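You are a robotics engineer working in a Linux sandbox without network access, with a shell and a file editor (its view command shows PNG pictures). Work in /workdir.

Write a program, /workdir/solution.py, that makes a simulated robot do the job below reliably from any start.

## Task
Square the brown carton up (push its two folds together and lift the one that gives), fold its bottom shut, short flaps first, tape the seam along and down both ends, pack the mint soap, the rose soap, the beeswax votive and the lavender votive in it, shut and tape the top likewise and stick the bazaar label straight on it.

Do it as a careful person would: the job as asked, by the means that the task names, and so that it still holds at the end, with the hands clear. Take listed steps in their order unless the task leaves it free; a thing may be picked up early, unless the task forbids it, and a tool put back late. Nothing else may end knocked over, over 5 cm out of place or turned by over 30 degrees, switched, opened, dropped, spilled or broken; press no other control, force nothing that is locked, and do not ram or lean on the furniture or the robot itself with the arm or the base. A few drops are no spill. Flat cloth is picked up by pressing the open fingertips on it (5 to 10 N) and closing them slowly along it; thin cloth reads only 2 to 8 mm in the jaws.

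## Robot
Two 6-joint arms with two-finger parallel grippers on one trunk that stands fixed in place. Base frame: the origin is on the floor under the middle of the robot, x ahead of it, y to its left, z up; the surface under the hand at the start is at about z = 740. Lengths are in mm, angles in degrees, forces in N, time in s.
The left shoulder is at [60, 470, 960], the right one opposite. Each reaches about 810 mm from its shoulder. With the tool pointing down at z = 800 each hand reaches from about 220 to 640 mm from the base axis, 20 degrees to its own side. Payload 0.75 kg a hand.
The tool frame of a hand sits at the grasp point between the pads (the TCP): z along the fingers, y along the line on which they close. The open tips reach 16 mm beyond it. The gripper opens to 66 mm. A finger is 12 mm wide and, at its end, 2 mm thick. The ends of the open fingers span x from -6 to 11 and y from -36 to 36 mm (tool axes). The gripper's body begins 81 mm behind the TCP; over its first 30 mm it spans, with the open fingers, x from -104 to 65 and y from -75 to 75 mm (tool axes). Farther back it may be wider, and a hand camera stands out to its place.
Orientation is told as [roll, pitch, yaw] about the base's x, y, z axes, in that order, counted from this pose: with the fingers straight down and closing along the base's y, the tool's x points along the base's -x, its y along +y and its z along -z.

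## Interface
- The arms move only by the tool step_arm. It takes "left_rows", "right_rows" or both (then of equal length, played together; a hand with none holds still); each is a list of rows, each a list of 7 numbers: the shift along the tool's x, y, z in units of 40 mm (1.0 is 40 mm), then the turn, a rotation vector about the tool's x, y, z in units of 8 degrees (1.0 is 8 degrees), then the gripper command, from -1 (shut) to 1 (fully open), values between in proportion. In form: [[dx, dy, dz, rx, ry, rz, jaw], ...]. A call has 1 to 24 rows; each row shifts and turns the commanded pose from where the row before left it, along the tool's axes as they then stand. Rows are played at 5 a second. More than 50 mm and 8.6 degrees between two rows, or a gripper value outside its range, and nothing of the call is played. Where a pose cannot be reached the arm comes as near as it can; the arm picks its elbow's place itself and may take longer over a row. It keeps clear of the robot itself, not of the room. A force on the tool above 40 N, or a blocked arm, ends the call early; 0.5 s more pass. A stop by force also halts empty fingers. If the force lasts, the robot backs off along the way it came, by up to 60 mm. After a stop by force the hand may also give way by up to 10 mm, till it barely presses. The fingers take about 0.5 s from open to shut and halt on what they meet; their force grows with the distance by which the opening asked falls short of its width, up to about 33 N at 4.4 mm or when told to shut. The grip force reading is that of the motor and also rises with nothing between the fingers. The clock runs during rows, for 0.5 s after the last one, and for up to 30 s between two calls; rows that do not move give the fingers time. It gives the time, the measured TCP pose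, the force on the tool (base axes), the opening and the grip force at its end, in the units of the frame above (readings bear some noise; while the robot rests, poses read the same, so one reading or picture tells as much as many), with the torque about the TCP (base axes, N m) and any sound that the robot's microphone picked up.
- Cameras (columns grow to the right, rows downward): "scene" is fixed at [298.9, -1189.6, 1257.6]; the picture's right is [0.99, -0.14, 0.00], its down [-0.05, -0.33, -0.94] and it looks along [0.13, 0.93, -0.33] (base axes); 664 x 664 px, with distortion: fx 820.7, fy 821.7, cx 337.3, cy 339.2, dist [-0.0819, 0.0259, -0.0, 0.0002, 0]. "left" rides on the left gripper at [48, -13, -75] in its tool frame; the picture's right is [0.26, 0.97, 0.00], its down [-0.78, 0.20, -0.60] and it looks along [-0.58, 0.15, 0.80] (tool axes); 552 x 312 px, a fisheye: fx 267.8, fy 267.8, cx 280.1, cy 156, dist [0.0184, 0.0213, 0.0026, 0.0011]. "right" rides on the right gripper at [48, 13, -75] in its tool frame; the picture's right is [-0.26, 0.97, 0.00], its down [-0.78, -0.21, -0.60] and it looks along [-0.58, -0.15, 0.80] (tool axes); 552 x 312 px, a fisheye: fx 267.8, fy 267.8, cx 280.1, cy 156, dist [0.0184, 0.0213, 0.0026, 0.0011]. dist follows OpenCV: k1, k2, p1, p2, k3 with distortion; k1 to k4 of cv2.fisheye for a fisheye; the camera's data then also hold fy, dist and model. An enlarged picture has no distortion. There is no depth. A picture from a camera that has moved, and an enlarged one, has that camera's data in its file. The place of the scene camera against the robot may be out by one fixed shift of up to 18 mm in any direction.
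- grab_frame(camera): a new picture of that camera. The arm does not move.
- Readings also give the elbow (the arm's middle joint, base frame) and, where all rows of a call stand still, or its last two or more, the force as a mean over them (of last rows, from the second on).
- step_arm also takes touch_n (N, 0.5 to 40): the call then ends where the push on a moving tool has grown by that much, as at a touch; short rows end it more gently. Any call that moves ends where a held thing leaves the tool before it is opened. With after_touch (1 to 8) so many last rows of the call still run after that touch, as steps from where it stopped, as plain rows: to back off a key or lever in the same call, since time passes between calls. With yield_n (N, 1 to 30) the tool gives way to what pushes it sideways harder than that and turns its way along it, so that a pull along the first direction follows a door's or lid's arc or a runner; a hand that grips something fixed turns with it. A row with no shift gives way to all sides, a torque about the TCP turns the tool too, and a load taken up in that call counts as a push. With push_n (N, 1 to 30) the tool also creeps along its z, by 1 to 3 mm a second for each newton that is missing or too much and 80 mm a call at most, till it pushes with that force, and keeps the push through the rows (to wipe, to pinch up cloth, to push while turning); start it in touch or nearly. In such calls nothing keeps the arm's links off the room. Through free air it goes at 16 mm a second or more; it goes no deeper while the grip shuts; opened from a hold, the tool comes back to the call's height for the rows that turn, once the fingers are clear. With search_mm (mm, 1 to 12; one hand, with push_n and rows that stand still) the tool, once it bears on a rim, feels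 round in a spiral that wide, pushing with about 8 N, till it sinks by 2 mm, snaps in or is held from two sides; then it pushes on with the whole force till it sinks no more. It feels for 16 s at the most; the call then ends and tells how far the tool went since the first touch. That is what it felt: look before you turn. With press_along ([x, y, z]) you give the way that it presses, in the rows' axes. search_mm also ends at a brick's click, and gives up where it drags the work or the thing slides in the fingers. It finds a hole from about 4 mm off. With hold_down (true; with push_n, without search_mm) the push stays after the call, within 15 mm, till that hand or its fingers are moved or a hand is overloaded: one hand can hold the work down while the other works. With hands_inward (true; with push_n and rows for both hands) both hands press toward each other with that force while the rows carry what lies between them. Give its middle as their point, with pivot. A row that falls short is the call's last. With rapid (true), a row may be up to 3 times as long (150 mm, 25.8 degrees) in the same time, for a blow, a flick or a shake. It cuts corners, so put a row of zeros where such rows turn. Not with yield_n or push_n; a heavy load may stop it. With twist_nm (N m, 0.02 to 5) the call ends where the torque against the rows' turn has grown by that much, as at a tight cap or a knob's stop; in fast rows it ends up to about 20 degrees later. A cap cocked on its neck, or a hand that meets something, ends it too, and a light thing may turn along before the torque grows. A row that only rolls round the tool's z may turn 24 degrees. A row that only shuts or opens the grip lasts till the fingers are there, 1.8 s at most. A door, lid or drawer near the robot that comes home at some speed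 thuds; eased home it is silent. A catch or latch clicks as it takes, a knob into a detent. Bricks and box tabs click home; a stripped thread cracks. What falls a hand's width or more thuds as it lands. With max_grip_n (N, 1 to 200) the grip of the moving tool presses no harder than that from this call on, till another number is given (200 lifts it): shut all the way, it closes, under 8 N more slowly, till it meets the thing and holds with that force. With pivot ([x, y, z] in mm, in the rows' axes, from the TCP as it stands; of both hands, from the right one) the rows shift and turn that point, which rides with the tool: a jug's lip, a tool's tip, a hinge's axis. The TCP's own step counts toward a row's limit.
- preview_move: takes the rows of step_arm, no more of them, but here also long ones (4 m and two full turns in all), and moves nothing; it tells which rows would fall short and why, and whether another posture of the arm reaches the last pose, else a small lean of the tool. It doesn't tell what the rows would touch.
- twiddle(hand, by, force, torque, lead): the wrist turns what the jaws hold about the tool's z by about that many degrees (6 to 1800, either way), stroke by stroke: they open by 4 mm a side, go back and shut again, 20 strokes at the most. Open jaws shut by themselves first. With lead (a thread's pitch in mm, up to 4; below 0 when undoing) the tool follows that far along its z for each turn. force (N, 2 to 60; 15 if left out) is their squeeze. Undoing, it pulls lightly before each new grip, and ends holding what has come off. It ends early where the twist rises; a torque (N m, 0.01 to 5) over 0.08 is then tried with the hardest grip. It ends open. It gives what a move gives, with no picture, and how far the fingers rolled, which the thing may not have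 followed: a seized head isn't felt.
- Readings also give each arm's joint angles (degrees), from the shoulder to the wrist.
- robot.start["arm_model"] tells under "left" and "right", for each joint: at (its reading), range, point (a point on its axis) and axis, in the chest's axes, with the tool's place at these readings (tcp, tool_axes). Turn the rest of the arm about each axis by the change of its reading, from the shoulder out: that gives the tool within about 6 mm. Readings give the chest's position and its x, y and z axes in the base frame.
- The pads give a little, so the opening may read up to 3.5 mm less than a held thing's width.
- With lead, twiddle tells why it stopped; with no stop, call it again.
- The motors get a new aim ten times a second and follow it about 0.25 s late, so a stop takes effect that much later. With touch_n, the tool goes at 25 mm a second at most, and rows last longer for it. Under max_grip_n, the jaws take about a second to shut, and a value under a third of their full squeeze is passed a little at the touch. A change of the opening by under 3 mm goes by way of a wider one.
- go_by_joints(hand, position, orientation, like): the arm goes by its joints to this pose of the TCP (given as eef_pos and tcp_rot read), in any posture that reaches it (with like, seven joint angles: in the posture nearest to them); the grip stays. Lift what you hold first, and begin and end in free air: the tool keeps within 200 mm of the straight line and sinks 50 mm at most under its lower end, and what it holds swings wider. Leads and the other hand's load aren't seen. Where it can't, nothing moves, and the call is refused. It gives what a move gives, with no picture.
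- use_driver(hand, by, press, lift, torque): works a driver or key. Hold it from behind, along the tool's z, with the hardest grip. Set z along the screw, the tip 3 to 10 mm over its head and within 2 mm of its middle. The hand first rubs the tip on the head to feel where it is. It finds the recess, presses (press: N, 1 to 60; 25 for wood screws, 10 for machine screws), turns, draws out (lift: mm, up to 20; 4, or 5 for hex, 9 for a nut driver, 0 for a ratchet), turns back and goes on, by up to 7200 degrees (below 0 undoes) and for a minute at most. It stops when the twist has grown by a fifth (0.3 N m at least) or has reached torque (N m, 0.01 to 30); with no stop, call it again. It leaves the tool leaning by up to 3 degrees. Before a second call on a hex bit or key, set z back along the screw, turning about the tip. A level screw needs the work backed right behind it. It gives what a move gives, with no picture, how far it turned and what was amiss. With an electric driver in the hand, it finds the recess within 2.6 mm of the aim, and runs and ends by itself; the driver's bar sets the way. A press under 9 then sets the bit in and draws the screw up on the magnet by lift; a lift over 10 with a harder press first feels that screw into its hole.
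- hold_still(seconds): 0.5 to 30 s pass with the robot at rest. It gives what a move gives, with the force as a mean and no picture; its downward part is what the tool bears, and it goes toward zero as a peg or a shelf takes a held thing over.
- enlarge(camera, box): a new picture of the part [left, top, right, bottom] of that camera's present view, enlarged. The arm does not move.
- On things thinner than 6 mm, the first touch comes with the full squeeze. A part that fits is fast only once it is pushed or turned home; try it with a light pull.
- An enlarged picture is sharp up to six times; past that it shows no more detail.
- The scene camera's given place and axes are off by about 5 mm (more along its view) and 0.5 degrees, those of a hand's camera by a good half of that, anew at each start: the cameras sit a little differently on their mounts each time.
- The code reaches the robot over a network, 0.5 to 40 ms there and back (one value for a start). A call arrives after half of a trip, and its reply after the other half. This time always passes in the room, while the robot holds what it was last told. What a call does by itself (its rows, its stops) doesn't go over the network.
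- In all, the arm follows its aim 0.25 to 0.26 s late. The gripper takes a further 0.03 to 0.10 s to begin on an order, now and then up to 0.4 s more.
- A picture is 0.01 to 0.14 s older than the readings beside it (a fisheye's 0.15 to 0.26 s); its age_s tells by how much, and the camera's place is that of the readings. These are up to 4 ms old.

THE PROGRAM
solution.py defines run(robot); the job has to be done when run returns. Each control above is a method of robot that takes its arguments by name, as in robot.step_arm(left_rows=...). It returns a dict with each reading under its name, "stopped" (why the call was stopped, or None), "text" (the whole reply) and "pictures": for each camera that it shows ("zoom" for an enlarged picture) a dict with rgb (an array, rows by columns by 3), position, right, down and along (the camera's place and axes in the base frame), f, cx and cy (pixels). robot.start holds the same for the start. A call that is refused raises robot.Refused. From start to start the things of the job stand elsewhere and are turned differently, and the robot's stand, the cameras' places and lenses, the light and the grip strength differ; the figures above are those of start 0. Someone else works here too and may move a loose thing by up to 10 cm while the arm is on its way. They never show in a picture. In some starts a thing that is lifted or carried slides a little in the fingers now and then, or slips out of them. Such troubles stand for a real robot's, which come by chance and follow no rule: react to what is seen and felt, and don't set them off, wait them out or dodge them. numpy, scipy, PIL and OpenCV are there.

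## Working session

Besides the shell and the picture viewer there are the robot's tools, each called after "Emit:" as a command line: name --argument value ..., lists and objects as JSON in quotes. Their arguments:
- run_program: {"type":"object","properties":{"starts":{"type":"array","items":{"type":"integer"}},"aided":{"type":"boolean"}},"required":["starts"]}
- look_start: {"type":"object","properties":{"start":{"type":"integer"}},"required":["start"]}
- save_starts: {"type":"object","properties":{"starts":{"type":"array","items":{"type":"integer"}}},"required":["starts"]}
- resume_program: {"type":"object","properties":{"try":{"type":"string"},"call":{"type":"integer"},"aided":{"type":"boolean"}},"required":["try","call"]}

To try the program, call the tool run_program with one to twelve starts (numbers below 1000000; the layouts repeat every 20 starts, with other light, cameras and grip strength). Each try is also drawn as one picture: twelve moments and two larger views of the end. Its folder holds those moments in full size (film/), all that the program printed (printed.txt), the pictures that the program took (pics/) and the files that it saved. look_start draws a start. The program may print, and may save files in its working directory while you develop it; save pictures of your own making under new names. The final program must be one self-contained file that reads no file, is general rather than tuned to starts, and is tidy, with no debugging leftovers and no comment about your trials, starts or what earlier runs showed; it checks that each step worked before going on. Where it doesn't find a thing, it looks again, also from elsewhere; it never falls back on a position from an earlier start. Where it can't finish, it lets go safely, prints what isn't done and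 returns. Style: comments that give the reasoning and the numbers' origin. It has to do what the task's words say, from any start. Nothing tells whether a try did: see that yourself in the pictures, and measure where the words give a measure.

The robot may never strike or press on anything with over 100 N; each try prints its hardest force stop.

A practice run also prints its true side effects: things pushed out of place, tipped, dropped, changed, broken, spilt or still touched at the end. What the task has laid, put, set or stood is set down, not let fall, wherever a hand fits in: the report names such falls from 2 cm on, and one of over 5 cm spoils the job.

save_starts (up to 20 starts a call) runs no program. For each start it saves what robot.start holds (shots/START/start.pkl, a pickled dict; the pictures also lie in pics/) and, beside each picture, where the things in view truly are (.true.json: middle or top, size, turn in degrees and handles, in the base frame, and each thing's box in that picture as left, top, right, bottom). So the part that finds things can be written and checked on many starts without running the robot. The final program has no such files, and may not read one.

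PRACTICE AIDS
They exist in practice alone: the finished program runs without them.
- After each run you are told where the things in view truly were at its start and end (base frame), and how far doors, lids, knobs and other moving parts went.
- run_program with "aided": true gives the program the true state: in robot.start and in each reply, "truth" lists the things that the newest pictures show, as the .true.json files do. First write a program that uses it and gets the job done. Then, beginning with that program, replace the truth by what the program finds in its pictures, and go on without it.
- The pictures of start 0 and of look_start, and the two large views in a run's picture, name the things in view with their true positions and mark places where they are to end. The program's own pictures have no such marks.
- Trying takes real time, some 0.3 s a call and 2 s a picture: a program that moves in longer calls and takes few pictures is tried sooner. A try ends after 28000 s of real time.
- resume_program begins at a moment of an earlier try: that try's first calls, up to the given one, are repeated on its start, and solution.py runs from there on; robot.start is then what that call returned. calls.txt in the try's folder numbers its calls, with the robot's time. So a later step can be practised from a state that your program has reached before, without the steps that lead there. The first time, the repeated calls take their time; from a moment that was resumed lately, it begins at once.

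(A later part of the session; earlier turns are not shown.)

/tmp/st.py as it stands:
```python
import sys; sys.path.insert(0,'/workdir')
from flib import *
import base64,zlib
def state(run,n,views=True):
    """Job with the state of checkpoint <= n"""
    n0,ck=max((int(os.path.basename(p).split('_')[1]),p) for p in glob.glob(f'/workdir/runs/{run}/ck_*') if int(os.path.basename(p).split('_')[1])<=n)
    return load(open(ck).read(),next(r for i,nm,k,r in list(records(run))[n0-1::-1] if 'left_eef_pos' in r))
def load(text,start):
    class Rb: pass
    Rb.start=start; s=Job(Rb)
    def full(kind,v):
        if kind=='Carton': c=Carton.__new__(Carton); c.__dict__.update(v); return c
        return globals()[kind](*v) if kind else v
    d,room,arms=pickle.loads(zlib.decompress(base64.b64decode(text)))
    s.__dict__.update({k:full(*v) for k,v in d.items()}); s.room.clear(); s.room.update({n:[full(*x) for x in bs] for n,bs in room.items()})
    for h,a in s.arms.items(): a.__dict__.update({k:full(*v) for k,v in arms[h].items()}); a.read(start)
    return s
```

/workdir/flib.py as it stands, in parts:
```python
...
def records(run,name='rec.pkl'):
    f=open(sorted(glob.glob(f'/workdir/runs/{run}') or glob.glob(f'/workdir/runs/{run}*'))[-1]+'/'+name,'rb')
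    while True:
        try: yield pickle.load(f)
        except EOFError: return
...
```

Emit:
run_program --starts '[1012,1018,1002]' --aided true

```text
start 1012: the program ran to its end; ended at 225 s after 101 calls; force stops 0; side effects: none; picture: runs/107_start1012/film.png
truly, at the start (base frame, mm): brown carton middle [460.0, -100.0, 742.0], turned -90.0 degrees; mint soap middle [523.0, 79.0, 753.0], turned 117.0 degrees; brown carton inside top [415.0, -100.0, 818.0], turned -90.0 degrees; rose soap middle [494.0, 236.0, 753.0], turned -41.0 degrees; beeswax votive middle [345.0, 150.0, 758.0], turned 126.0 degrees; lavender votive middle [619.0, 51.0, 758.0], turned 103.0 degrees; bazaar label middle [625.0, 170.0, 815.0], turned -90.0 degrees; brown carton left bottom flap middle [375.0, -65.0, 748.0], turned to 0.0 degrees (shut 90.0, open 0.0); brown carton front bottom flap middle [371.0, -100.0, 742.0], turned to 0.0 degrees (shut 90.0, open 0.0); brown carton left wall middle [460.0, -65.0, 748.0], turned to 2.0 degrees (shut 90.0, open 0.0); brown carton back bottom flap middle [371.0, -250.0, 751.0], turned to 0.0 degrees (shut 90.0, open 0.0); brown carton back wall middle [460.0, -250.0, 751.0], turned to 178.0 degrees (shut 90.0, open 0.0); brown carton right bottom flap middle [375.0, -285.0, 744.0], turned to -0.0 degrees (shut 90.0, open 0.0); brown carton left top flap middle [545.0, -65.0, 748.0], turned to 0.0 degrees (shut 90.0, open 0.0); brown carton right wall middle [460.0, -285.0, 744.0], turned to 2.0 degrees (shut 90.0, open 0.0); brown carton front top flap middle [549.0, -100.0, 742.0], turned to 0.0 degrees (shut 90.0, open 0.0)
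truly, at the end (base frame, mm): brown carton middle [457.0, -100.0, 742.0], turned -89.0 degrees; mint soap middle [523.0, 79.0, 753.0], turned 117.0 degrees; brown carton inside top [413.0, -101.0, 818.0], turned -89.0 degrees; rose soap middle [494.0, 236.0, 753.0], turned -41.0 degrees; beeswax votive middle [345.0, 150.0, 758.0], turned 126.0 degrees; lavender votive middle [349.0, 69.0, 758.0], turned -173.0 degrees; bazaar label middle [630.0, 162.0, 815.0], turned -85.0 degrees; brown carton right bottom flap middle [376.0, -287.0, 744.0], turned to -0.0 degrees (shut 90.0, open 0.0); red tape gun middle [504.0, -501.0, 769.0], turned 10.0 degrees; brown carton back bottom flap middle [371.0, -252.0, 751.0], turned to 0.0 degrees (shut 90.0, open 0.0); brown carton right wall middle [461.0, -286.0, 744.0], turned to 2.0 degrees (shut 90.0, open 0.0); brown carton back wall middle [460.0, -250.0, 751.0], turned to 178.0 degrees (shut 90.0, open 0.0); brown carton right top flap middle [546.0, -284.0, 744.0], turned to -0.0 degrees (shut 90.0, open 0.0); brown carton back top flap middle [549.0, -249.0, 751.0], turned to 0.0 degrees (shut 90.0, open 0.0)
truly, parts that move: brown carton left bottom flap turns from 90 (shut) to 0 (open) degrees: 0 at the start, 0 to 0 on the way, 0 at the end; brown carton front bottom flap turns from 90 (shut) to 0 (open) degrees: 0 at the start, 0 to 0 on the way, 0 at the end; brown carton left wall turns from 90 (shut) to 0 (open) degrees: 2 at the start, 2 to 2 on the way, 2 at the end; brown carton back bottom flap turns from 90 (shut) to 0 (open) degrees: 0 at the start, 0 to 0 on the way, 0 at the end; brown carton back wall turns from 90 (shut) to 0 (open) degrees: 178 at the start, 178 to 178 on the way, 178 at the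 end; brown carton right bottom flap turns from 90 (shut) to 0 (open) degrees: -0 at the start, -0 to -0 on the way, -0 at the end; brown carton left top flap turns from 90 (shut) to 0 (open) degrees: 0 at the start, 0 to 0 on the way, 0 at the end; brown carton right wall turns from 90 (shut) to 0 (open) degrees: 2 at the start, 2 to 2 on the way, 2 at the end

start 1018: the program ran to its end; ended at 203 s after 81 calls; force stops 0; side effects: none; picture: runs/107_start1018/film.png
truly, at the start (base frame, mm): brown carton middle [393.0, -150.0, 742.0], turned -86.0 degrees; mint soap middle [375.0, 32.0, 753.0], turned 33.0 degrees; brown carton inside top [348.0, -153.0, 818.0], turned -86.0 degrees; rose soap middle [478.0, 136.0, 753.0], turned -128.0 degrees; beeswax votive middle [554.0, 19.0, 758.0], turned -124.0 degrees; lavender votive middle [617.0, -90.0, 758.0], turned 57.0 degrees; bazaar label middle [586.0, 134.0, 815.0], turned -86.0 degrees; brown carton left bottom flap middle [306.0, -121.0, 748.0], turned to 0.0 degrees (shut 90.0, open 0.0); brown carton front bottom flap middle [304.0, -156.0, 742.0], turned to 0.0 degrees (shut 90.0, open 0.0); brown carton left wall middle [390.0, -115.0, 748.0], turned to 2.0 degrees (shut 90.0, open 0.0); brown carton left top flap middle [475.0, -109.0, 748.0], turned to 0.0 degrees (shut 90.0, open 0.0); brown carton back bottom flap middle [315.0, -306.0, 751.0], turned to 0.0 degrees (shut 90.0, open 0.0); brown carton front top flap middle [481.0, -144.0, 742.0], turned to 0.0 degrees (shut 90.0, open 0.0); brown carton back wall middle [403.0, -300.0, 751.0], turned to 178.0 degrees (shut 90.0, open 0.0); brown carton back top flap middle [492.0, -293.0, 751.0], turned to 0.0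 degrees (shut 90.0, open 0.0); label feeder middle [612.0, 136.0, 777.0], turned -86.0 degrees
truly, at the end (base frame, mm): brown carton middle [393.0, -150.0, 742.0], turned -86.0 degrees; mint soap middle [375.0, 32.0, 753.0], turned 33.0 degrees; brown carton inside top [348.0, -153.0, 818.0], turned -86.0 degrees; rose soap middle [478.0, 136.0, 753.0], turned -128.0 degrees; beeswax votive middle [554.0, 19.0, 758.0], turned -124.0 degrees; lavender votive middle [693.0, -43.0, 758.0], turned 44.0 degrees; bazaar label middle [586.0, 134.0, 815.0], turned -86.0 degrees; brown carton back bottom flap middle [315.0, -306.0, 751.0], turned to 0.0 degrees (shut 90.0, open 0.0); brown carton back wall middle [403.0, -300.0, 751.0], turned to 178.0 degrees (shut 90.0, open 0.0); brown carton back top flap middle [492.0, -293.0, 751.0], turned to 0.0 degrees (shut 90.0, open 0.0); red tape gun middle [561.0, -529.0, 769.0], turned 3.0 degrees; brown carton front bottom flap middle [304.0, -156.0, 742.0], turned to 0.0 degrees (shut 90.0, open 0.0); label feeder middle [612.0, 136.0, 777.0], turned -86.0 degrees; brown carton left bottom flap middle [306.0, -121.0, 748.0], turned to 0.0 degrees (shut 90.0, open 0.0)
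truly, parts that move: brown carton left bottom flap turns from 90 (shut) to 0 (open) degrees: 0 at the start, 0 to 0 on the way, 0 at the end; brown carton front bottom flap turns from 90 (shut) to 0 (open) degrees: 0 at the start, 0 to 0 on the way, 0 at the end; brown carton left wall turns from 90 (shut) to 0 (open) degrees: 2 at the start, 2 to 2 on the way, 2 at the end; brown carton left top flap turns from 90 (shut) to 0 (open) degrees: 0 at the start, 0 to 0 on the way, 0 at the end; brown carton back bottom flap turns from 90 (shut) to 0 (open) degrees: 0 at the start, 0 to 0 on the way, 0 at the end; brown carton front top flap turns from 90 (shut) to 0 (open) degrees: 0 at the start, 0 to 0 on the way, 0 at the end; brown carton back wall turns from 90 (shut) to 0 (open) degrees: 178 at the start, 178 to 178 on the way, 178 at the end; brown carton back top flap turns from 90 (shut) to 0 (open) degrees: 0 at the start, 0 to 0 on the way, 0 at the end

start 1002: the program ran to its end; ended at 217 s after 97 calls; force stops 0; side effects: none; picture: runs/107_start1002/film.png
truly, at the start (base frame, mm): brown carton middle [487.0, -140.0, 742.0], turned -109.0 degrees; mint soap middle [350.0, 62.0, 753.0], turned 69.0 degrees; brown carton inside top [445.0, -126.0, 818.0], turned -109.0 degrees; rose soap middle [384.0, 198.0, 753.0], turned 153.0 degrees; beeswax votive middle [492.0, 93.0, 758.0], turned -67.0 degrees; lavender votive middle [605.0, 75.0, 758.0], turned 20.0 degrees; bazaar label middle [592.0, 201.0, 815.0], turned -86.0 degrees; label feeder middle [618.0, 203.0, 777.0], turned -86.0 degrees; brown carton left bottom flap middle [418.0, -80.0, 748.0], turned to 0.0 degrees (shut 90.0, open 0.0); brown carton front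 bottom flap middle [403.0, -112.0, 742.0], turned to 0.0 degrees (shut 90.0, open 0.0); brown carton back bottom flap middle [355.0, -254.0, 751.0], turned to 0.0 degrees (shut 90.0, open 0.0); brown carton right bottom flap middle [347.0, -288.0, 744.0], turned to -0.0 degrees (shut 90.0, open 0.0); brown carton left wall middle [498.0, -107.0, 748.0], turned to 2.0 degrees (shut 90.0, open 0.0); brown carton back wall middle [439.0, -282.0, 751.0], turned to 178.0 degrees (shut 90.0, open 0.0); brown carton left top flap middle [579.0, -134.0, 748.0], turned to 0.0 degrees (shut 90.0, open 0.0)
truly, at the end (base frame, mm): brown carton middle [487.0, -140.0, 742.0], turned -109.0 degrees; mint soap middle [350.0, 62.0, 753.0], turned 69.0 degrees; brown carton inside top [445.0, -126.0, 818.0], turned -109.0 degrees; rose soap middle [384.0, 198.0, 753.0], turned 153.0 degrees; beeswax votive middle [492.0, 93.0, 758.0], turned -67.0 degrees; lavender votive middle [422.0, 116.0, 758.0], turned 96.0 degrees; bazaar label middle [602.0, 189.0, 815.0], turned -77.0 degrees; brown carton right bottom flap middle [347.0, -288.0, 744.0], turned to -0.0 degrees (shut 90.0, open 0.0); brown carton right wall middle [428.0, -316.0, 744.0], turned to 2.0 degrees (shut 90.0, open 0.0); brown carton back bottom flap middle [355.0, -254.0, 751.0], turned to 0.0 degrees (shut 90.0, open 0.0); brown carton back wall middle [439.0, -282.0, 751.0], turned to 178.0 degrees (shut 90.0, open 0.0); brown carton back top flap middle [523.0, -311.0, 751.0], turned to 0.0 degrees (shut 90.0, open 0.0); red tape gun middle [605.0, -490.0, 769.0], turned 4.0 degrees; label feeder middle [627.0, 195.0, 777.0], turned -77.0 degrees
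truly, parts that move: brown carton left bottom flap turns from 90 (shut) to 0 (open) degrees: 0 at the start, 0 to 0 on the way, 0 at the end; brown carton front bottom flap turns from 90 (shut) to 0 (open) degrees: 0 at the start, 0 to 0 on the way, 0 at the end; brown carton back bottom flap turns from 90 (shut) to 0 (open) degrees: 0 at the start, 0 to 0 on the way, 0 at the end; brown carton right bottom flap turns from 90 (shut) to 0 (open) degrees: -0 at the start, -0 to -0 on the way, -0 at the end; brown carton left wall turns from 90 (shut) to 0 (open) degrees: 2 at the start, 2 to 2 on the way, 2 at the end; brown carton back wall turns from 90 (shut) to 0 (open) degrees: 178 at the start, 178 to 178 on the way, 178 at the end; brown carton left top flap turns from 90 (shut) to 0 (open) degrees: 0 at the start, 0 to 0 on the way, 0 at the end; brown carton back top flap turns from 90 (shut) to 0 (open) degrees: 0 at the start, 0 to 0 on the way, 0 at the end
```

```bash
cd /workdir; cat fin/*.py > solution.py; for d in runs/107_*; do echo == $d; cut -c1-170 $d/log.txt; done; (timeout 45 python3 dry.py 12 | cut -c1-400 & timeout 45 python3 dry.py 13 | cut -c1-400; wait); python3 -m pyflakes solution.py 2>&1 | head
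```

```text
== runs/107_start1002
   [45] left shove: gap -11 worth 112 az -36 lean 40
[58] shoved lavender votive [662.0, 28.0, 758.0] 0 dist 747 seen [656.5  34.3 268.7]
   release left [601.8  18.7 775.9] 46.7
[73] drawn True lavender votive [600.0, 15.0, 758.0] 0 dist 706 seen [594.1  20.6 270.6]
   [83] left set the lavender votive down: gap 11 worth 9 az 45 lean 40
   release left [418.8 125.8 760.5] 45.9
True
[97] end lavender votive [422.0, 116.0, 758.0] 0 dist 506 seen [419.1 126.7  -9.4]
== runs/107_start1012
   [45] left shove: gap -6 worth 69 az -38 lean 45
[61] shoved lavender votive [664.0, 11.0, 758.0] 0 dist 759 seen [652.6   6.9 271.4]
   [61] left pinch the lavender votive: gap 2 worth -59 az -38 lean 48
   release left [586.2   2.6 769.1] 42.6
[73] drawn True lavender votive [607.0, -1.0, 758.0] 0 dist 721 seen [593.9  -4.7 268.2]
   [85] right set the lavender votive down: gap 30 worth 9 az 105 lean 40
   release right [329.9  76.1 766.1] 51.0
True
[101] end lavender votive [349.0, 69.0, 758.0] 0 dist 494 seen [336.9  75.4  -5.3]
== runs/107_start1018
  [39] SHORT right row 13 (row 13: the arm can't take that pose from this posture; short by 9.0 mm and 5.0 de
[62] shoved lavender votive [679.0, -52.0, 758.0] 0 dist 747 seen [680.1 -43.7 269.1]
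   [62] right pinch the lavender votive: gap 20 worth -29 az 47 lean 54
   release right [619.3 -93.6 764.5] 0.0
[79] drawn True lavender votive [693.0, -43.0, 758.0] 0 dist 764 seen [694.7 -34.2 267.6]
[79] drawn False lavender votive [693.0, -43.0, 758.0] 0 dist 764 seen [694.7 -34.2 267.6]
False
[81] end lavender votive [693.0, -43.0, 758.0] 0 dist 764 seen [694.7 -34.2 267.6]
13 30s sim 1096 l:grip the lavender votive:3/-9 | MOVE lave | l:bend a flap:-0/-8 | l:bend a flap:4/-15 | MOVE rose | MOVE lave | MOVE bees | MOVE mint | r:set the mint soap down:6/-9 | MOVE rose | r:set the beeswax votive down:3/-13 | MOVE lave | r:set the lavender votive down:3/-2
12 34s sim 1090 l:grip the lavender votive:0/-11 | MOVE lave | l:bend a flap:-0/-8 | l:bend a flap:4/-15 | MOVE rose | MOVE lave | MOVE mint | r:set the mint soap down:6/-9 | MOVE rose | MOVE bees | r:set the beeswax votive down:3/-12 | MOVE lave | r:set the lavender votive down:3/-2
python3.13: No module named pyflakes
```

```bash
cd /tmp; python3 - <<'E'
from st import *
for run in ('107_start1012','107_start1002'):
    last=None
    for i,nm,k,r in records(run):
        for t in r.get('truth') or []:
            if t['name']=='bazaar label' and t['centre']!=last: last=t['centre']; print(run,i,last)
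E
cd /workdir; cat fin/*.py > solution.py; python3 -m py_compile solution.py && cp -r fin fin_108; diff <(cat fin_102/*.py) solution.py | cut -c1-140; grep -n "truth\|open(\|print(" solution.py | cut -c1-120
```

```text
107_start1012 1 [625.0, 170.0, 815.0]
107_start1012 50 [630.0, 162.0, 815.0]
107_start1002 1 [592.0, 201.0, 815.0]
107_start1002 47 [602.0, 189.0, 815.0]
147,148c147,151
< def follow(hand, way):
<     """(strain, postures) of the easier way of the wrist along straight legs; strain is inf if neither does."""
---
> def follow(hand, way, spare=6.0):
>     """(strain, postures) of the easier way of the wrist along straight legs, with spare degrees left to each joint.
> 
>     The strain is inf if neither way does.
>     """
157c160
<         if np.all((qs > Q_LOW + 6) & (qs < Q_HIGH - 6)) and np.all(np.abs(np.diff(qs, axis=0)) < 40):
---
>         if np.all((qs > Q_LOW + spare) & (qs < Q_HIGH - spare)) and np.all(np.abs(np.diff(qs, axis=0)) < 40):
767c770
<     def choose(self, hand, options, jaw=SHUT, skip=(), enough=20.0, other=None, bare=False):
---
>     def choose(self, hand, options, jaw=SHUT, skip=(), enough=20.0, other=None, bare=False, spare=6.0):
777c780
<             strain, qs = follow(hand, way)
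---
>             strain, qs = follow(hand, way, spare)
1270a1274
> GRIP_REACH = 703.0      # farther from the shoulder, its stop keeps the hand from getting down round a good
1310,1312c1314,1316
<     def either_hand(self, options, jaw, name):
<         """The best plan by which a free hand gets at that thing without meeting another, or None."""
<         plans = [self.choose(hand, options, jaw, (name,)) for hand, arm in self.arms.items() if not arm.busy]
---
>     def either_hand(self, options, jaw, *names, **limits):
>         """The best plan of a free hand that meets nothing but the things named, or None."""
>         plans = [self.choose(hand, options, jaw, names, **limits) for hand, arm in self.arms.items() if not arm.busy]
1473a1478,1505
>     def draw_nearer(self, name):
>         """Pinches the top of a good that is too far off for a grip, and draws it over the table. Tells whether it did."""
>         box, outline, options = self.room[name][0], footprint(self.room[name]), []
>         if min(norm((box.p - shoulder(hand))[:2]) for hand in SIDE) < GRIP_REACH:
>             return False
>         skip = name, "leaflet"      # where a good stands, the leaflet is farther off than was allowed for
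>         things = [each for other, boxes in self.room.items() for each in boxes if other not in ("table", *skip)]
>         for hand, aside in product(SIDE, (0, -25, 25, -50, 50)):
>             az = azimuth(box.p - shoulder(hand))
>             stroke = heading(az + aside) * -65
>             rooms = [apart(outline + stroke * share, things).min() for share in (0, 0.5, 1)]
>             if min(rooms) >= min(rooms[0], 3):
>                 # Friction holds a round thing even when the fingertips end a little short of its middle.
>                 for short, lean, yaw, roll in product((-5, 0, 5, 10, 14), range(36, 58, 3), (0, -12, 12), (0, 180)):
>                     top = box.p + Z * (half_height(box) - 8) - heading(az + yaw) * short
>                     tips = top + Z * 40, top, top + stroke, top + stroke + Z * 40
>                     options.append(([tip_row(tip, aim(az + yaw, lean, roll), 62) for tip in tips],
>                                     min(rooms[-1], 40) / 4 - abs(aside) / 5 - 3 * short))
>         plan = self.either_hand(options, 62, *skip, spare=2)      # the shoulder's last degrees add 15 mm to the reach
>         if plan:
>             self.park(*set(SIDE) - {plan.hand})
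>             _, start, end, away = self.begin(plan, f"pinch the {name}")
>             self.move(plan.hand, start, Row(jaw=SHUT), *[STAY] * 6, Row(end.p), STAY, speed=40, may_stop=True, max_grip_n=10)
>             self.release(plan.hand, 62)
>             self.move(plan.hand, away)
>             self.recover(name)
>         return bool(plan)
> 
1476c1508
<         for _ in range(4):
---
>         for _ in range(6):
1478a1511,1512
>                 if self.draw_nearer(name):
>                     continue
1294:def footprint(boxes):
1462:                if apart(footprint(at_place(GOODS[name].solid, place)), kept_free).min() > 3:
1480:        box, outline, options = self.room[name][0], footprint(self.room[name]), []
1537:                and (apart(footprint(self.room[name]), boxes).min() < 0 or any(each[name].min() < 3 for each in gap
1627:        fixed = footprint(self.room["tape gun"] + self.room["label"])
1641:        fixed = footprint(self.room["tape gun"] + self.room["label"])
1704:    def push_open(self, left, right, u, skew):
1791:            self.push_open(*plans, heading(place[2]), skew)
2626:        print(f"Stopped, because {trouble}. Not done: {'; '.join(what for what, _ in steps)}.")
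2630:            print(f"The hands stay where they are, because {trouble}.")
2632:        print("The carton is packed, taped and labelled" + "".join(f", but {flaw}" for flaw in job.flaws) + ".")
```

Emit:
run_program --starts '[144,145,146,147,148,149,150,151,152,153,154,155]'

```text
start 144: the program ran to its end; ended at 1854 s after 958 calls; force stops 0; side effects: none; picture: runs/108_start144/film.png
truly, at the start (base frame, mm): brown carton middle [424.0, -181.0, 742.0], turned -81.0 degrees; mint soap middle [400.0, 5.0, 753.0], turned -169.0 degrees; brown carton inside top [379.0, -188.0, 818.0], turned -81.0 degrees; rose soap middle [498.0, 144.0, 753.0], turned 17.0 degrees; beeswax votive middle [362.0, 176.0, 758.0], turned 75.0 degrees; lavender votive middle [588.0, -55.0, 758.0], turned 166.0 degrees; bazaar label middle [591.0, 126.0, 815.0], turned -84.0 degrees; brown carton left bottom flap middle [334.0, -159.0, 748.0], turned to 0.0 degrees (shut 90.0, open 0.0); brown carton front bottom flap middle [336.0, -194.0, 742.0], turned to 0.0 degrees (shut 90.0, open 0.0); brown carton left wall middle [418.0, -146.0, 748.0], turned to 2.0 degrees (shut 90.0, open 0.0); label feeder middle [616.0, 129.0, 777.0], turned -84.0 degrees; brown carton left top flap middle [502.0, -134.0, 748.0], turned to 0.0 degrees (shut 90.0, open 0.0); brown carton back bottom flap middle [358.0, -342.0, 751.0], turned to 0.0 degrees (shut 90.0, open 0.0); brown carton front top flap middle [511.0, -168.0, 742.0], turned to 0.0 degrees (shut 90.0, open 0.0); brown carton back wall middle [446.0, -329.0, 751.0], turned to 178.0 degrees (shut 90.0, open 0.0); brown carton right bottom flap middle [367.0, -377.0, 744.0], turned to -0.0 degrees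 (shut 90.0, open 0.0)
truly, at the end (base frame, mm): brown carton middle [478.0, -151.0, 792.0], turned -47.0 degrees; bazaar label middle [443.0, -182.0, 845.0], turned -137.0 degrees; brown carton back top flap middle [398.0, -234.0, 843.0], turned to 90.2 degrees (shut 90.0, open 0.0); brown carton back wall middle [369.0, -260.0, 792.0], turned to 92.6 degrees (shut 90.0, open 0.0); brown carton right top flap middle [472.0, -261.0, 839.0], turned to 90.0 degrees (shut 90.0, open 0.0); brown carton right wall middle [499.0, -288.0, 792.0], turned to 87.4 degrees (shut 90.0, open 0.0); brown carton front top flap middle [450.0, -177.0, 843.0], turned to 90.3 degrees (shut 90.0, open 0.0); brown carton left top flap middle [375.0, -150.0, 839.0], turned to 90.0 degrees (shut 90.0, open 0.0); red tape gun middle [571.0, -491.0, 769.0], turned 11.0 degrees; brown carton left wall middle [348.0, -123.0, 792.0], turned to 87.4 degrees (shut 90.0, open 0.0)
truly, parts that move: brown carton left bottom flap turns from 90 (shut) to 0 (open) degrees: 0 at the start, 0 to 162 on the way, 89.7 at the end; brown carton front bottom flap turns from 90 (shut) to 0 (open) degrees: 0 at the start, -1.5 to 90.3 on the way, 90 at the end; brown carton left wall turns from 90 (shut) to 0 (open) degrees: 2 at the start, 2 to 118.9 on the way, 87.4 at the end; brown carton left top flap turns from 90 (shut) to 0 (open) degrees: 0 at the start, 0 to 168.8 on the way, 90 at the end; brown carton back bottom flap turns from 90 (shut) to 0 (open) degrees: 0 at the start, -2.2 to 90.3 on the way, 90 at the end; brown carton front top flap turns from 90 (shut) to 0 (open) degrees: 0 at the start, -49.9 to 90.3 on the way, 90.3 at the end; brown carton back wall turns from 90 (shut) to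 0 (open) degrees: 178 at the start, 61.1 to 178 on the way, 92.6 at the end; brown carton right bottom flap turns from 90 (shut) to 0 (open) degrees: -0 at the start, -0 to 166.6 on the way, 89.7 at the end
The carton is packed, taped and labelled.

start 145: the program ran to its end; ended at 1827 s after 951 calls; force stops 0; side effects: none; picture: runs/108_start145/film.png
truly, at the start (base frame, mm): brown carton middle [430.0, -169.0, 742.0], turned -91.0 degrees; mint soap middle [305.0, 54.0, 753.0], turned 81.0 degrees; brown carton inside top [386.0, -168.0, 818.0], turned -91.0 degrees; rose soap middle [446.0, 185.0, 753.0], turned 91.0 degrees; beeswax votive middle [422.0, 37.0, 758.0], turned -78.0 degrees; lavender votive middle [557.0, -18.0, 758.0], turned 31.0 degrees; bazaar label middle [574.0, 112.0, 815.0], turned -99.0 degrees; brown carton left bottom flap middle [346.0, -132.0, 748.0], turned to 0.0 degrees (shut 90.0, open 0.0); brown carton front bottom flap middle [341.0, -167.0, 742.0], turned to 0.0 degrees (shut 90.0, open 0.0); brown carton left wall middle [431.0, -134.0, 748.0], turned to 2.0 degrees (shut 90.0, open 0.0); brown carton back bottom flap middle [338.0, -317.0, 751.0], turned to 0.0 degrees (shut 90.0, open 0.0); brown carton left top flap middle [516.0, -136.0, 748.0], turned to 0.0 degrees (shut 90.0, open 0.0); brown carton back wall middle [426.0, -319.0, 751.0], turned to 178.0 degrees (shut 90.0, open 0.0); brown carton front top flap middle [519.0, -172.0, 742.0], turned to 0.0 degrees (shut 90.0, open 0.0); label feeder middle [599.0, 108.0, 777.0], turned -99.0 degrees; brown carton back top flap middle [515.0, -321.0, 751.0], turned to 0.0 degrees (shut 90.0, open 0.0)
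truly, at the end (base frame, mm): brown carton middle [454.0, -144.0, 792.0], turned -48.0 degrees; bazaar label middle [419.0, -179.0, 845.0], turned -138.0 degrees; brown carton back top flap middle [372.0, -225.0, 843.0], turned to 90.2 degrees (shut 90.0, open 0.0); brown carton right top flap middle [447.0, -253.0, 839.0], turned to 90.0 degrees (shut 90.0, open 0.0); brown carton back wall middle [344.0, -251.0, 792.0], turned to 92.6 degrees (shut 90.0, open 0.0); brown carton right wall middle [473.0, -281.0, 792.0], turned to 87.4 degrees (shut 90.0, open 0.0); brown carton front top flap middle [425.0, -169.0, 843.0], turned to 90.3 degrees (shut 90.0, open 0.0); brown carton left top flap middle [351.0, -141.0, 839.0], turned to 90.0 degrees (shut 90.0, open 0.0); red tape gun middle [551.0, -501.0, 769.0], turned 12.0 degrees; brown carton left wall middle [324.0, -114.0, 792.0], turned to 87.4 degrees (shut 90.0, open 0.0); brown carton front bottom flap middle [425.0, -169.0, 742.0], turned to 90.0 degrees (shut 90.0, open 0.0); label feeder middle [599.0, 108.0, 777.0], turned -99.0 degrees
truly, parts that move: brown carton left bottom flap turns from 90 (shut) to 0 (open) degrees: 0 at the start, 0 to 168.8 on the way, 89.7 at the end; brown carton front bottom flap turns from 90 (shut) to 0 (open) degrees: 0 at the start, -1.5 to 90.4 on the way, 90 at the end; brown carton left wall turns from 90 (shut) to 0 (open) degrees: 2 at the start, 2 to 116.3 on the way, 87.4 at the end; brown carton back bottom flap turns from 90 (shut) to 0 (open) degrees: 0 at the start, -2.7 to 90.4 on the way, 90 at the end; brown carton left top flap turns from 90 (shut) to 0 (open) degrees: 0 at the start, 0 to 166.9 on the way, 90 at the end; brown carton back wall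 turns from 90 (shut) to 0 (open) degrees: 178 at the start, 63.7 to 178 on the way, 92.6 at the end; brown carton front top flap turns from 90 (shut) to 0 (open) degrees: 0 at the start, -60.3 to 90.3 on the way, 90.3 at the end; brown carton back top flap turns from 90 (shut) to 0 (open) degrees: 0 at the start, -42.8 to 90.4 on the way, 90.2 at the end
The carton is packed, taped and labelled.

start 146: the program ran to its end; ended at 2814 s after 1469 calls; force stops 0; side effects: none; picture: runs/108_start146/film.png
truly, at the start (base frame, mm): brown carton middle [460.0, -200.0, 742.0], turned -90.0 degrees; mint soap middle [486.0, -53.0, 753.0], turned -88.0 degrees; brown carton inside top [415.0, -200.0, 818.0], turned -90.0 degrees; rose soap middle [516.0, 127.0, 753.0], turned 97.0 degrees; beeswax votive middle [319.0, 124.0, 758.0], turned -166.0 degrees; lavender votive middle [343.0, -8.0, 758.0], turned 25.0 degrees; bazaar label middle [625.0, 70.0, 815.0], turned -90.0 degrees; brown carton left bottom flap middle [375.0, -165.0, 748.0], turned to 0.0 degrees (shut 90.0, open 0.0); brown carton front bottom flap middle [371.0, -200.0, 742.0], turned to 0.0 degrees (shut 90.0, open 0.0); brown carton back bottom flap middle [371.0, -350.0, 751.0], turned to 0.0 degrees (shut 90.0, open 0.0); brown carton left wall middle [460.0, -165.0, 748.0], turned to 2.0 degrees (shut 90.0, open 0.0); brown carton back wall middle [460.0, -350.0, 751.0], turned to 178.0 degrees (shut 90.0, open 0.0); brown carton right bottom flap middle [375.0, -385.0, 744.0], turned to -0.0 degrees (shut 90.0, open 0.0); brown carton right wall middle [460.0, -385.0, 744.0], turned to 2.0 degrees (shut 90.0, open 0.0); brown carton left top flap middle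 [545.0, -165.0, 748.0], turned to 0.0 degrees (shut 90.0, open 0.0); brown carton front top flap middle [549.0, -200.0, 742.0], turned to 0.0 degrees (shut 90.0, open 0.0)
truly, at the end (base frame, mm): brown carton middle [454.0, -148.0, 792.0], turned -49.0 degrees; bazaar label middle [420.0, -179.0, 845.0], turned -138.0 degrees; brown carton back top flap middle [371.0, -229.0, 843.0], turned to 90.2 degrees (shut 90.0, open 0.0); brown carton right top flap middle [446.0, -257.0, 839.0], turned to 90.2 degrees (shut 90.0, open 0.0); brown carton back wall middle [343.0, -254.0, 792.0], turned to 92.5 degrees (shut 90.0, open 0.0); brown carton right wall middle [472.0, -285.0, 792.0], turned to 87.5 degrees (shut 90.0, open 0.0); brown carton front top flap middle [425.0, -173.0, 843.0], turned to 90.3 degrees (shut 90.0, open 0.0); brown carton left top flap middle [351.0, -145.0, 839.0], turned to 90.9 degrees (shut 90.0, open 0.0); brown carton back bottom flap middle [371.0, -229.0, 742.0], turned to 90.0 degrees (shut 90.0, open 0.0); red tape gun middle [512.0, -602.0, 769.0], turned 10.0 degrees; brown carton left wall middle [324.0, -117.0, 792.0], turned to 87.5 degrees (shut 90.0, open 0.0)
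truly, parts that move: brown carton left bottom flap turns from 90 (shut) to 0 (open) degrees: 0 at the start, 0 to 169 on the way, 89.7 at the end; brown carton front bottom flap turns from 90 (shut) to 0 (open) degrees: 0 at the start, -1.5 to 90.4 on the way, 90 at the end; brown carton back bottom flap turns from 90 (shut) to 0 (open) degrees: 0 at the start, -1.9 to 90.4 on the way, 90 at the end; brown carton left wall turns from 90 (shut) to 0 (open) degrees: 2 at the start, 2 to 116 on the way, 87.5 at the end; brown carton back wall turns from 90 (shut) to 0 (open) degrees: 178 at the start, 64 to 178 on the way, 92.5 at the end; brown carton right bottom flap turns from 90 (shut) to 0 (open) degrees: -0 at the start, -0 to 163.3 on the way, 89.7 at the end; brown carton right wall turns from 90 (shut) to 0 (open) degrees: 2 at the start, 2 to 116 on the way, 87.5 at the end; brown carton left top flap turns from 90 (shut) to 0 (open) degrees: 0 at the start, -0.1 to 172 on the way, 90.9 at the end
The carton is packed, taped and labelled.

start 147: the program ran to its end; ended at 1832 s after 980 calls; force stops 0; side effects: none; picture: runs/108_start147/film.png
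truly, at the start (base frame, mm): brown carton middle [423.0, -139.0, 742.0], turned -78.0 degrees; mint soap middle [397.0, 140.0, 753.0], turned -68.0 degrees; brown carton inside top [379.0, -148.0, 818.0], turned -78.0 degrees; rose soap middle [605.0, 219.0, 753.0], turned 108.0 degrees; beeswax votive middle [394.0, 236.0, 758.0], turned -138.0 degrees; lavender votive middle [431.0, 33.0, 758.0], turned -157.0 degrees; bazaar label middle [535.0, 99.0, 815.0], turned -101.0 degrees; brown carton left bottom flap middle [333.0, -122.0, 748.0], turned to 0.0 degrees (shut 90.0, open 0.0); brown carton front bottom flap middle [336.0, -157.0, 742.0], turned to 0.0 degrees (shut 90.0, open 0.0); brown carton left wall middle [416.0, -105.0, 748.0], turned to 2.0 degrees (shut 90.0, open 0.0); brown carton back bottom flap middle [367.0, -304.0, 751.0], turned to 0.0 degrees (shut 90.0, open 0.0); brown carton left top flap middle [499.0, -87.0, 748.0], turned to 0.0 degrees (shut 90.0, open 0.0); brown carton back wall middle [454.0, -286.0, 751.0], turned to 178.0 degrees (shut 90.0, open 0.0); brown carton front top flap middle [510.0, -121.0, 742.0], turned to 0.0 degrees (shut 90.0, open 0.0); brown carton right bottom flap middle [378.0, -338.0, 744.0], turned to -0.0 degrees (shut 90.0, open 0.0); brown carton right wall middle [461.0, -320.0, 744.0], turned to 2.0 degrees (shut 90.0, open 0.0)
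truly, at the end (base frame, mm): brown carton middle [445.0, -120.0, 792.0], turned -46.0 degrees; bazaar label middle [411.0, -154.0, 845.0], turned -135.0 degrees; brown carton back top flap middle [367.0, -205.0, 843.0], turned to 90.3 degrees (shut 90.0, open 0.0); brown carton right top flap middle [442.0, -230.0, 838.0], turned to 92.0 degrees (shut 90.0, open 0.0); brown carton back wall middle [339.0, -232.0, 792.0], turned to 92.5 degrees (shut 90.0, open 0.0); brown carton right wall middle [470.0, -256.0, 792.0], turned to 87.4 degrees (shut 90.0, open 0.0); red tape gun middle [540.0, -477.0, 769.0], turned 2.0 degrees; brown carton front top flap middle [417.0, -146.0, 843.0], turned to 90.3 degrees (shut 90.0, open 0.0); brown carton left top flap middle [342.0, -122.0, 839.0], turned to 90.6 degrees (shut 90.0, open 0.0); brown carton back bottom flap middle [367.0, -205.0, 742.0], turned to 90.0 degrees (shut 90.0, open 0.0); label feeder middle [560.0, 94.0, 777.0], turned -101.0 degrees; brown carton left wall middle [314.0, -96.0, 792.0], turned to 87.4 degrees (shut 90.0, open 0.0)
truly, parts that move: brown carton left bottom flap turns from 90 (shut) to 0 (open) degrees: 0 at the start, 0 to 162.9 on the way, 89.7 at the end; brown carton front bottom flap turns from 90 (shut) to 0 (open) degrees: 0 at the start, -1.5 to 90.4 on the way, 90 at the end; brown carton left wall turns from 90 (shut) to 0 (open) degrees: 2 at the start, 2 to 119.4 on the way, 87.4 at the end; brown carton back bottom flap turns from 90 (shut) to 0 (open) degrees: 0 at the start, -7.5 to 90.4 on the way, 90 at the end; brown carton left top flap turns from 90 (shut) to 0 (open) degrees: 0 at the start, 0 to 171.1 on the way, 90.6 at the end; brown carton back wall turns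 from 90 (shut) to 0 (open) degrees: 178 at the start, 60.6 to 178 on the way, 92.5 at the end; brown carton front top flap turns from 90 (shut) to 0 (open) degrees: 0 at the start, -55.9 to 90.4 on the way, 90.3 at the end; brown carton right bottom flap turns from 90 (shut) to 0 (open) degrees: -0 at the start, -1 to 171.8 on the way, 89.7 at the end
The carton is packed, taped and labelled.

start 148: the program ran to its end; ended at 1816 s after 987 calls; force stops 0; side effects: none; picture: runs/108_start148/film.png
truly, at the start (base frame, mm): brown carton middle [454.0, -125.0, 742.0], turned -65.0 degrees; mint soap middle [392.0, 204.0, 753.0], turned 61.0 degrees; brown carton inside top [413.0, -144.0, 818.0], turned -65.0 degrees; rose soap middle [517.0, 201.0, 753.0], turned -69.0 degrees; beeswax votive middle [393.0, 113.0, 758.0], turned -170.0 degrees; lavender votive middle [483.0, 77.0, 758.0], turned 166.0 degrees; bazaar label middle [644.0, 117.0, 815.0], turned -76.0 degrees; brown carton left bottom flap middle [362.0, -130.0, 748.0], turned to 0.0 degrees (shut 90.0, open 0.0); brown carton front bottom flap middle [374.0, -163.0, 742.0], turned to 0.0 degrees (shut 90.0, open 0.0); brown carton left wall middle [439.0, -94.0, 748.0], turned to 2.0 degrees (shut 90.0, open 0.0); brown carton back bottom flap middle [438.0, -299.0, 751.0], turned to 0.0 degrees (shut 90.0, open 0.0); brown carton left top flap middle [516.0, -57.0, 748.0], turned to 0.0 degrees (shut 90.0, open 0.0); brown carton back wall middle [518.0, -261.0, 751.0], turned to 178.0 degrees (shut 90.0, open 0.0); label feeder middle [669.0, 124.0, 777.0], turned -76.0 degrees; brown carton front top flap middle [534.0, -87.0, 742.0], turned to 0.0 degrees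 (shut 90.0, open 0.0); brown carton right bottom flap middle [456.0, -329.0, 744.0], turned to -0.0 degrees (shut 90.0, open 0.0)
truly, at the end (base frame, mm): brown carton middle [450.0, -146.0, 792.0], turned -48.0 degrees; bazaar label middle [413.0, -177.0, 845.0], turned -138.0 degrees; brown carton back top flap middle [366.0, -225.0, 843.0], turned to 90.2 degrees (shut 90.0, open 0.0); brown carton right top flap middle [443.0, -254.0, 839.0], turned to 90.0 degrees (shut 90.0, open 0.0); brown carton back wall middle [338.0, -251.0, 792.0], turned to 91.5 degrees (shut 90.0, open 0.0); brown carton right wall middle [469.0, -282.0, 792.0], turned to 88.5 degrees (shut 90.0, open 0.0); brown carton front top flap middle [422.0, -171.0, 843.0], turned to 90.3 degrees (shut 90.0, open 0.0); brown carton back bottom flap middle [366.0, -225.0, 742.0], turned to 90.0 degrees (shut 90.0, open 0.0); brown carton left wall middle [319.0, -115.0, 792.0], turned to 88.5 degrees (shut 90.0, open 0.0)
truly, parts that move: brown carton left bottom flap turns from 90 (shut) to 0 (open) degrees: 0 at the start, 0 to 171.4 on the way, 89.7 at the end; brown carton front bottom flap turns from 90 (shut) to 0 (open) degrees: 0 at the start, -1.5 to 90.4 on the way, 90 at the end; brown carton left wall turns from 90 (shut) to 0 (open) degrees: 2 at the start, 2 to 122.6 on the way, 88.5 at the end; brown carton back bottom flap turns from 90 (shut) to 0 (open) degrees: 0 at the start, -2.7 to 90.5 on the way, 90 at the end; brown carton left top flap turns from 90 (shut) to 0 (open) degrees: 0 at the start, 0 to 168.8 on the way, 90 at the end; brown carton back wall turns from 90 (shut) to 0 (open) degrees: 178 at the start, 57.4 to 178 on the way, 91.5 at the end; brown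 carton front top flap turns from 90 (shut) to 0 (open) degrees: 0 at the start, -45.1 to 90.4 on the way, 90.3 at the end; brown carton right bottom flap turns from 90 (shut) to 0 (open) degrees: -0 at the start, -0.1 to 171.5 on the way, 89.7 at the end
The carton is packed, taped and labelled.

start 149: the program ran to its end; ended at 1883 s after 1020 calls; force stops 0; side effects: none; picture: runs/108_start149/film.png
truly, at the start (base frame, mm): brown carton middle [346.0, -242.0, 742.0], turned -87.0 degrees; mint soap middle [367.0, 30.0, 753.0], turned -105.0 degrees; brown carton inside top [302.0, -244.0, 818.0], turned -87.0 degrees; rose soap middle [467.0, 64.0, 753.0], turned 93.0 degrees; beeswax votive middle [345.0, 120.0, 758.0], turned -22.0 degrees; lavender votive middle [355.0, -53.0, 758.0], turned 12.0 degrees; bazaar label middle [586.0, -47.0, 815.0], turned -85.0 degrees; brown carton left wall middle [345.0, -207.0, 748.0], turned to 2.0 degrees (shut 90.0, open 0.0); brown carton left top flap middle [430.0, -203.0, 748.0], turned to 0.0 degrees (shut 90.0, open 0.0); brown carton left bottom flap middle [260.0, -211.0, 748.0], turned to 0.0 degrees (shut 90.0, open 0.0); brown carton front top flap middle [435.0, -238.0, 742.0], turned to 0.0 degrees (shut 90.0, open 0.0); brown carton front bottom flap middle [258.0, -246.0, 742.0], turned to 0.0 degrees (shut 90.0, open 0.0); brown carton back wall middle [353.0, -392.0, 751.0], turned to 178.0 degrees (shut 90.0, open 0.0); brown carton back top flap middle [442.0, -388.0, 751.0], turned to 0.0 degrees (shut 90.0, open 0.0); brown carton back bottom flap middle [264.0, -396.0, 751.0], turned to 0.0 degrees (shut 90.0, open 0.0); label feeder middle [612.0, -44.0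, 777.0], turned -85.0 degrees
truly, at the end (base frame, mm): brown carton middle [450.0, -146.0, 792.0], turned -47.0 degrees; bazaar label middle [411.0, -183.0, 845.0], turned -138.0 degrees; brown carton back top flap middle [369.0, -229.0, 843.0], turned to 90.2 degrees (shut 90.0, open 0.0); brown carton right top flap middle [444.0, -255.0, 839.0], turned to 90.0 degrees (shut 90.0, open 0.0); brown carton back wall middle [341.0, -254.0, 792.0], turned to 92.6 degrees (shut 90.0, open 0.0); brown carton right wall middle [471.0, -282.0, 792.0], turned to 87.4 degrees (shut 90.0, open 0.0); red tape gun middle [456.0, -605.0, 769.0], turned 25.0 degrees; brown carton front top flap middle [421.0, -172.0, 843.0], turned to 90.3 degrees (shut 90.0, open 0.0); brown carton left top flap middle [347.0, -145.0, 839.0], turned to 90.0 degrees (shut 90.0, open 0.0); brown carton left wall middle [319.0, -118.0, 792.0], turned to 87.4 degrees (shut 90.0, open 0.0); brown carton left bottom flap middle [347.0, -145.0, 745.0], turned to 89.7 degrees (shut 90.0, open 0.0)
truly, parts that move: brown carton left wall turns from 90 (shut) to 0 (open) degrees: 2 at the start, 2 to 117.7 on the way, 87.4 at the end; brown carton left top flap turns from 90 (shut) to 0 (open) degrees: 0 at the start, 0 to 163.1 on the way, 90 at the end; brown carton left bottom flap turns from 90 (shut) to 0 (open) degrees: 0 at the start, -0.1 to 171.5 on the way, 89.7 at the end; brown carton front top flap turns from 90 (shut) to 0 (open) degrees: 0 at the start, -64.8 to 90.3 on the way, 90.3 at the end; brown carton front bottom flap turns from 90 (shut) to 0 (open) degrees: 0 at the start, -1.5 to 90.4 on the way, 90 at the end; brown carton back wall turns from 90 (shut) to 0 (open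) degrees: 178 at the start, 62.3 to 178 on the way, 92.6 at the end; brown carton back top flap turns from 90 (shut) to 0 (open) degrees: 0 at the start, -44.3 to 90.4 on the way, 90.2 at the end; brown carton back bottom flap turns from 90 (shut) to 0 (open) degrees: 0 at the start, -13.4 to 90.4 on the way, 90 at the end
The carton is packed, taped and labelled.

start 150: the program ran to its end; ended at 1976 s after 1043 calls; force stops 0; side effects: none; picture: runs/108_start150/film.png
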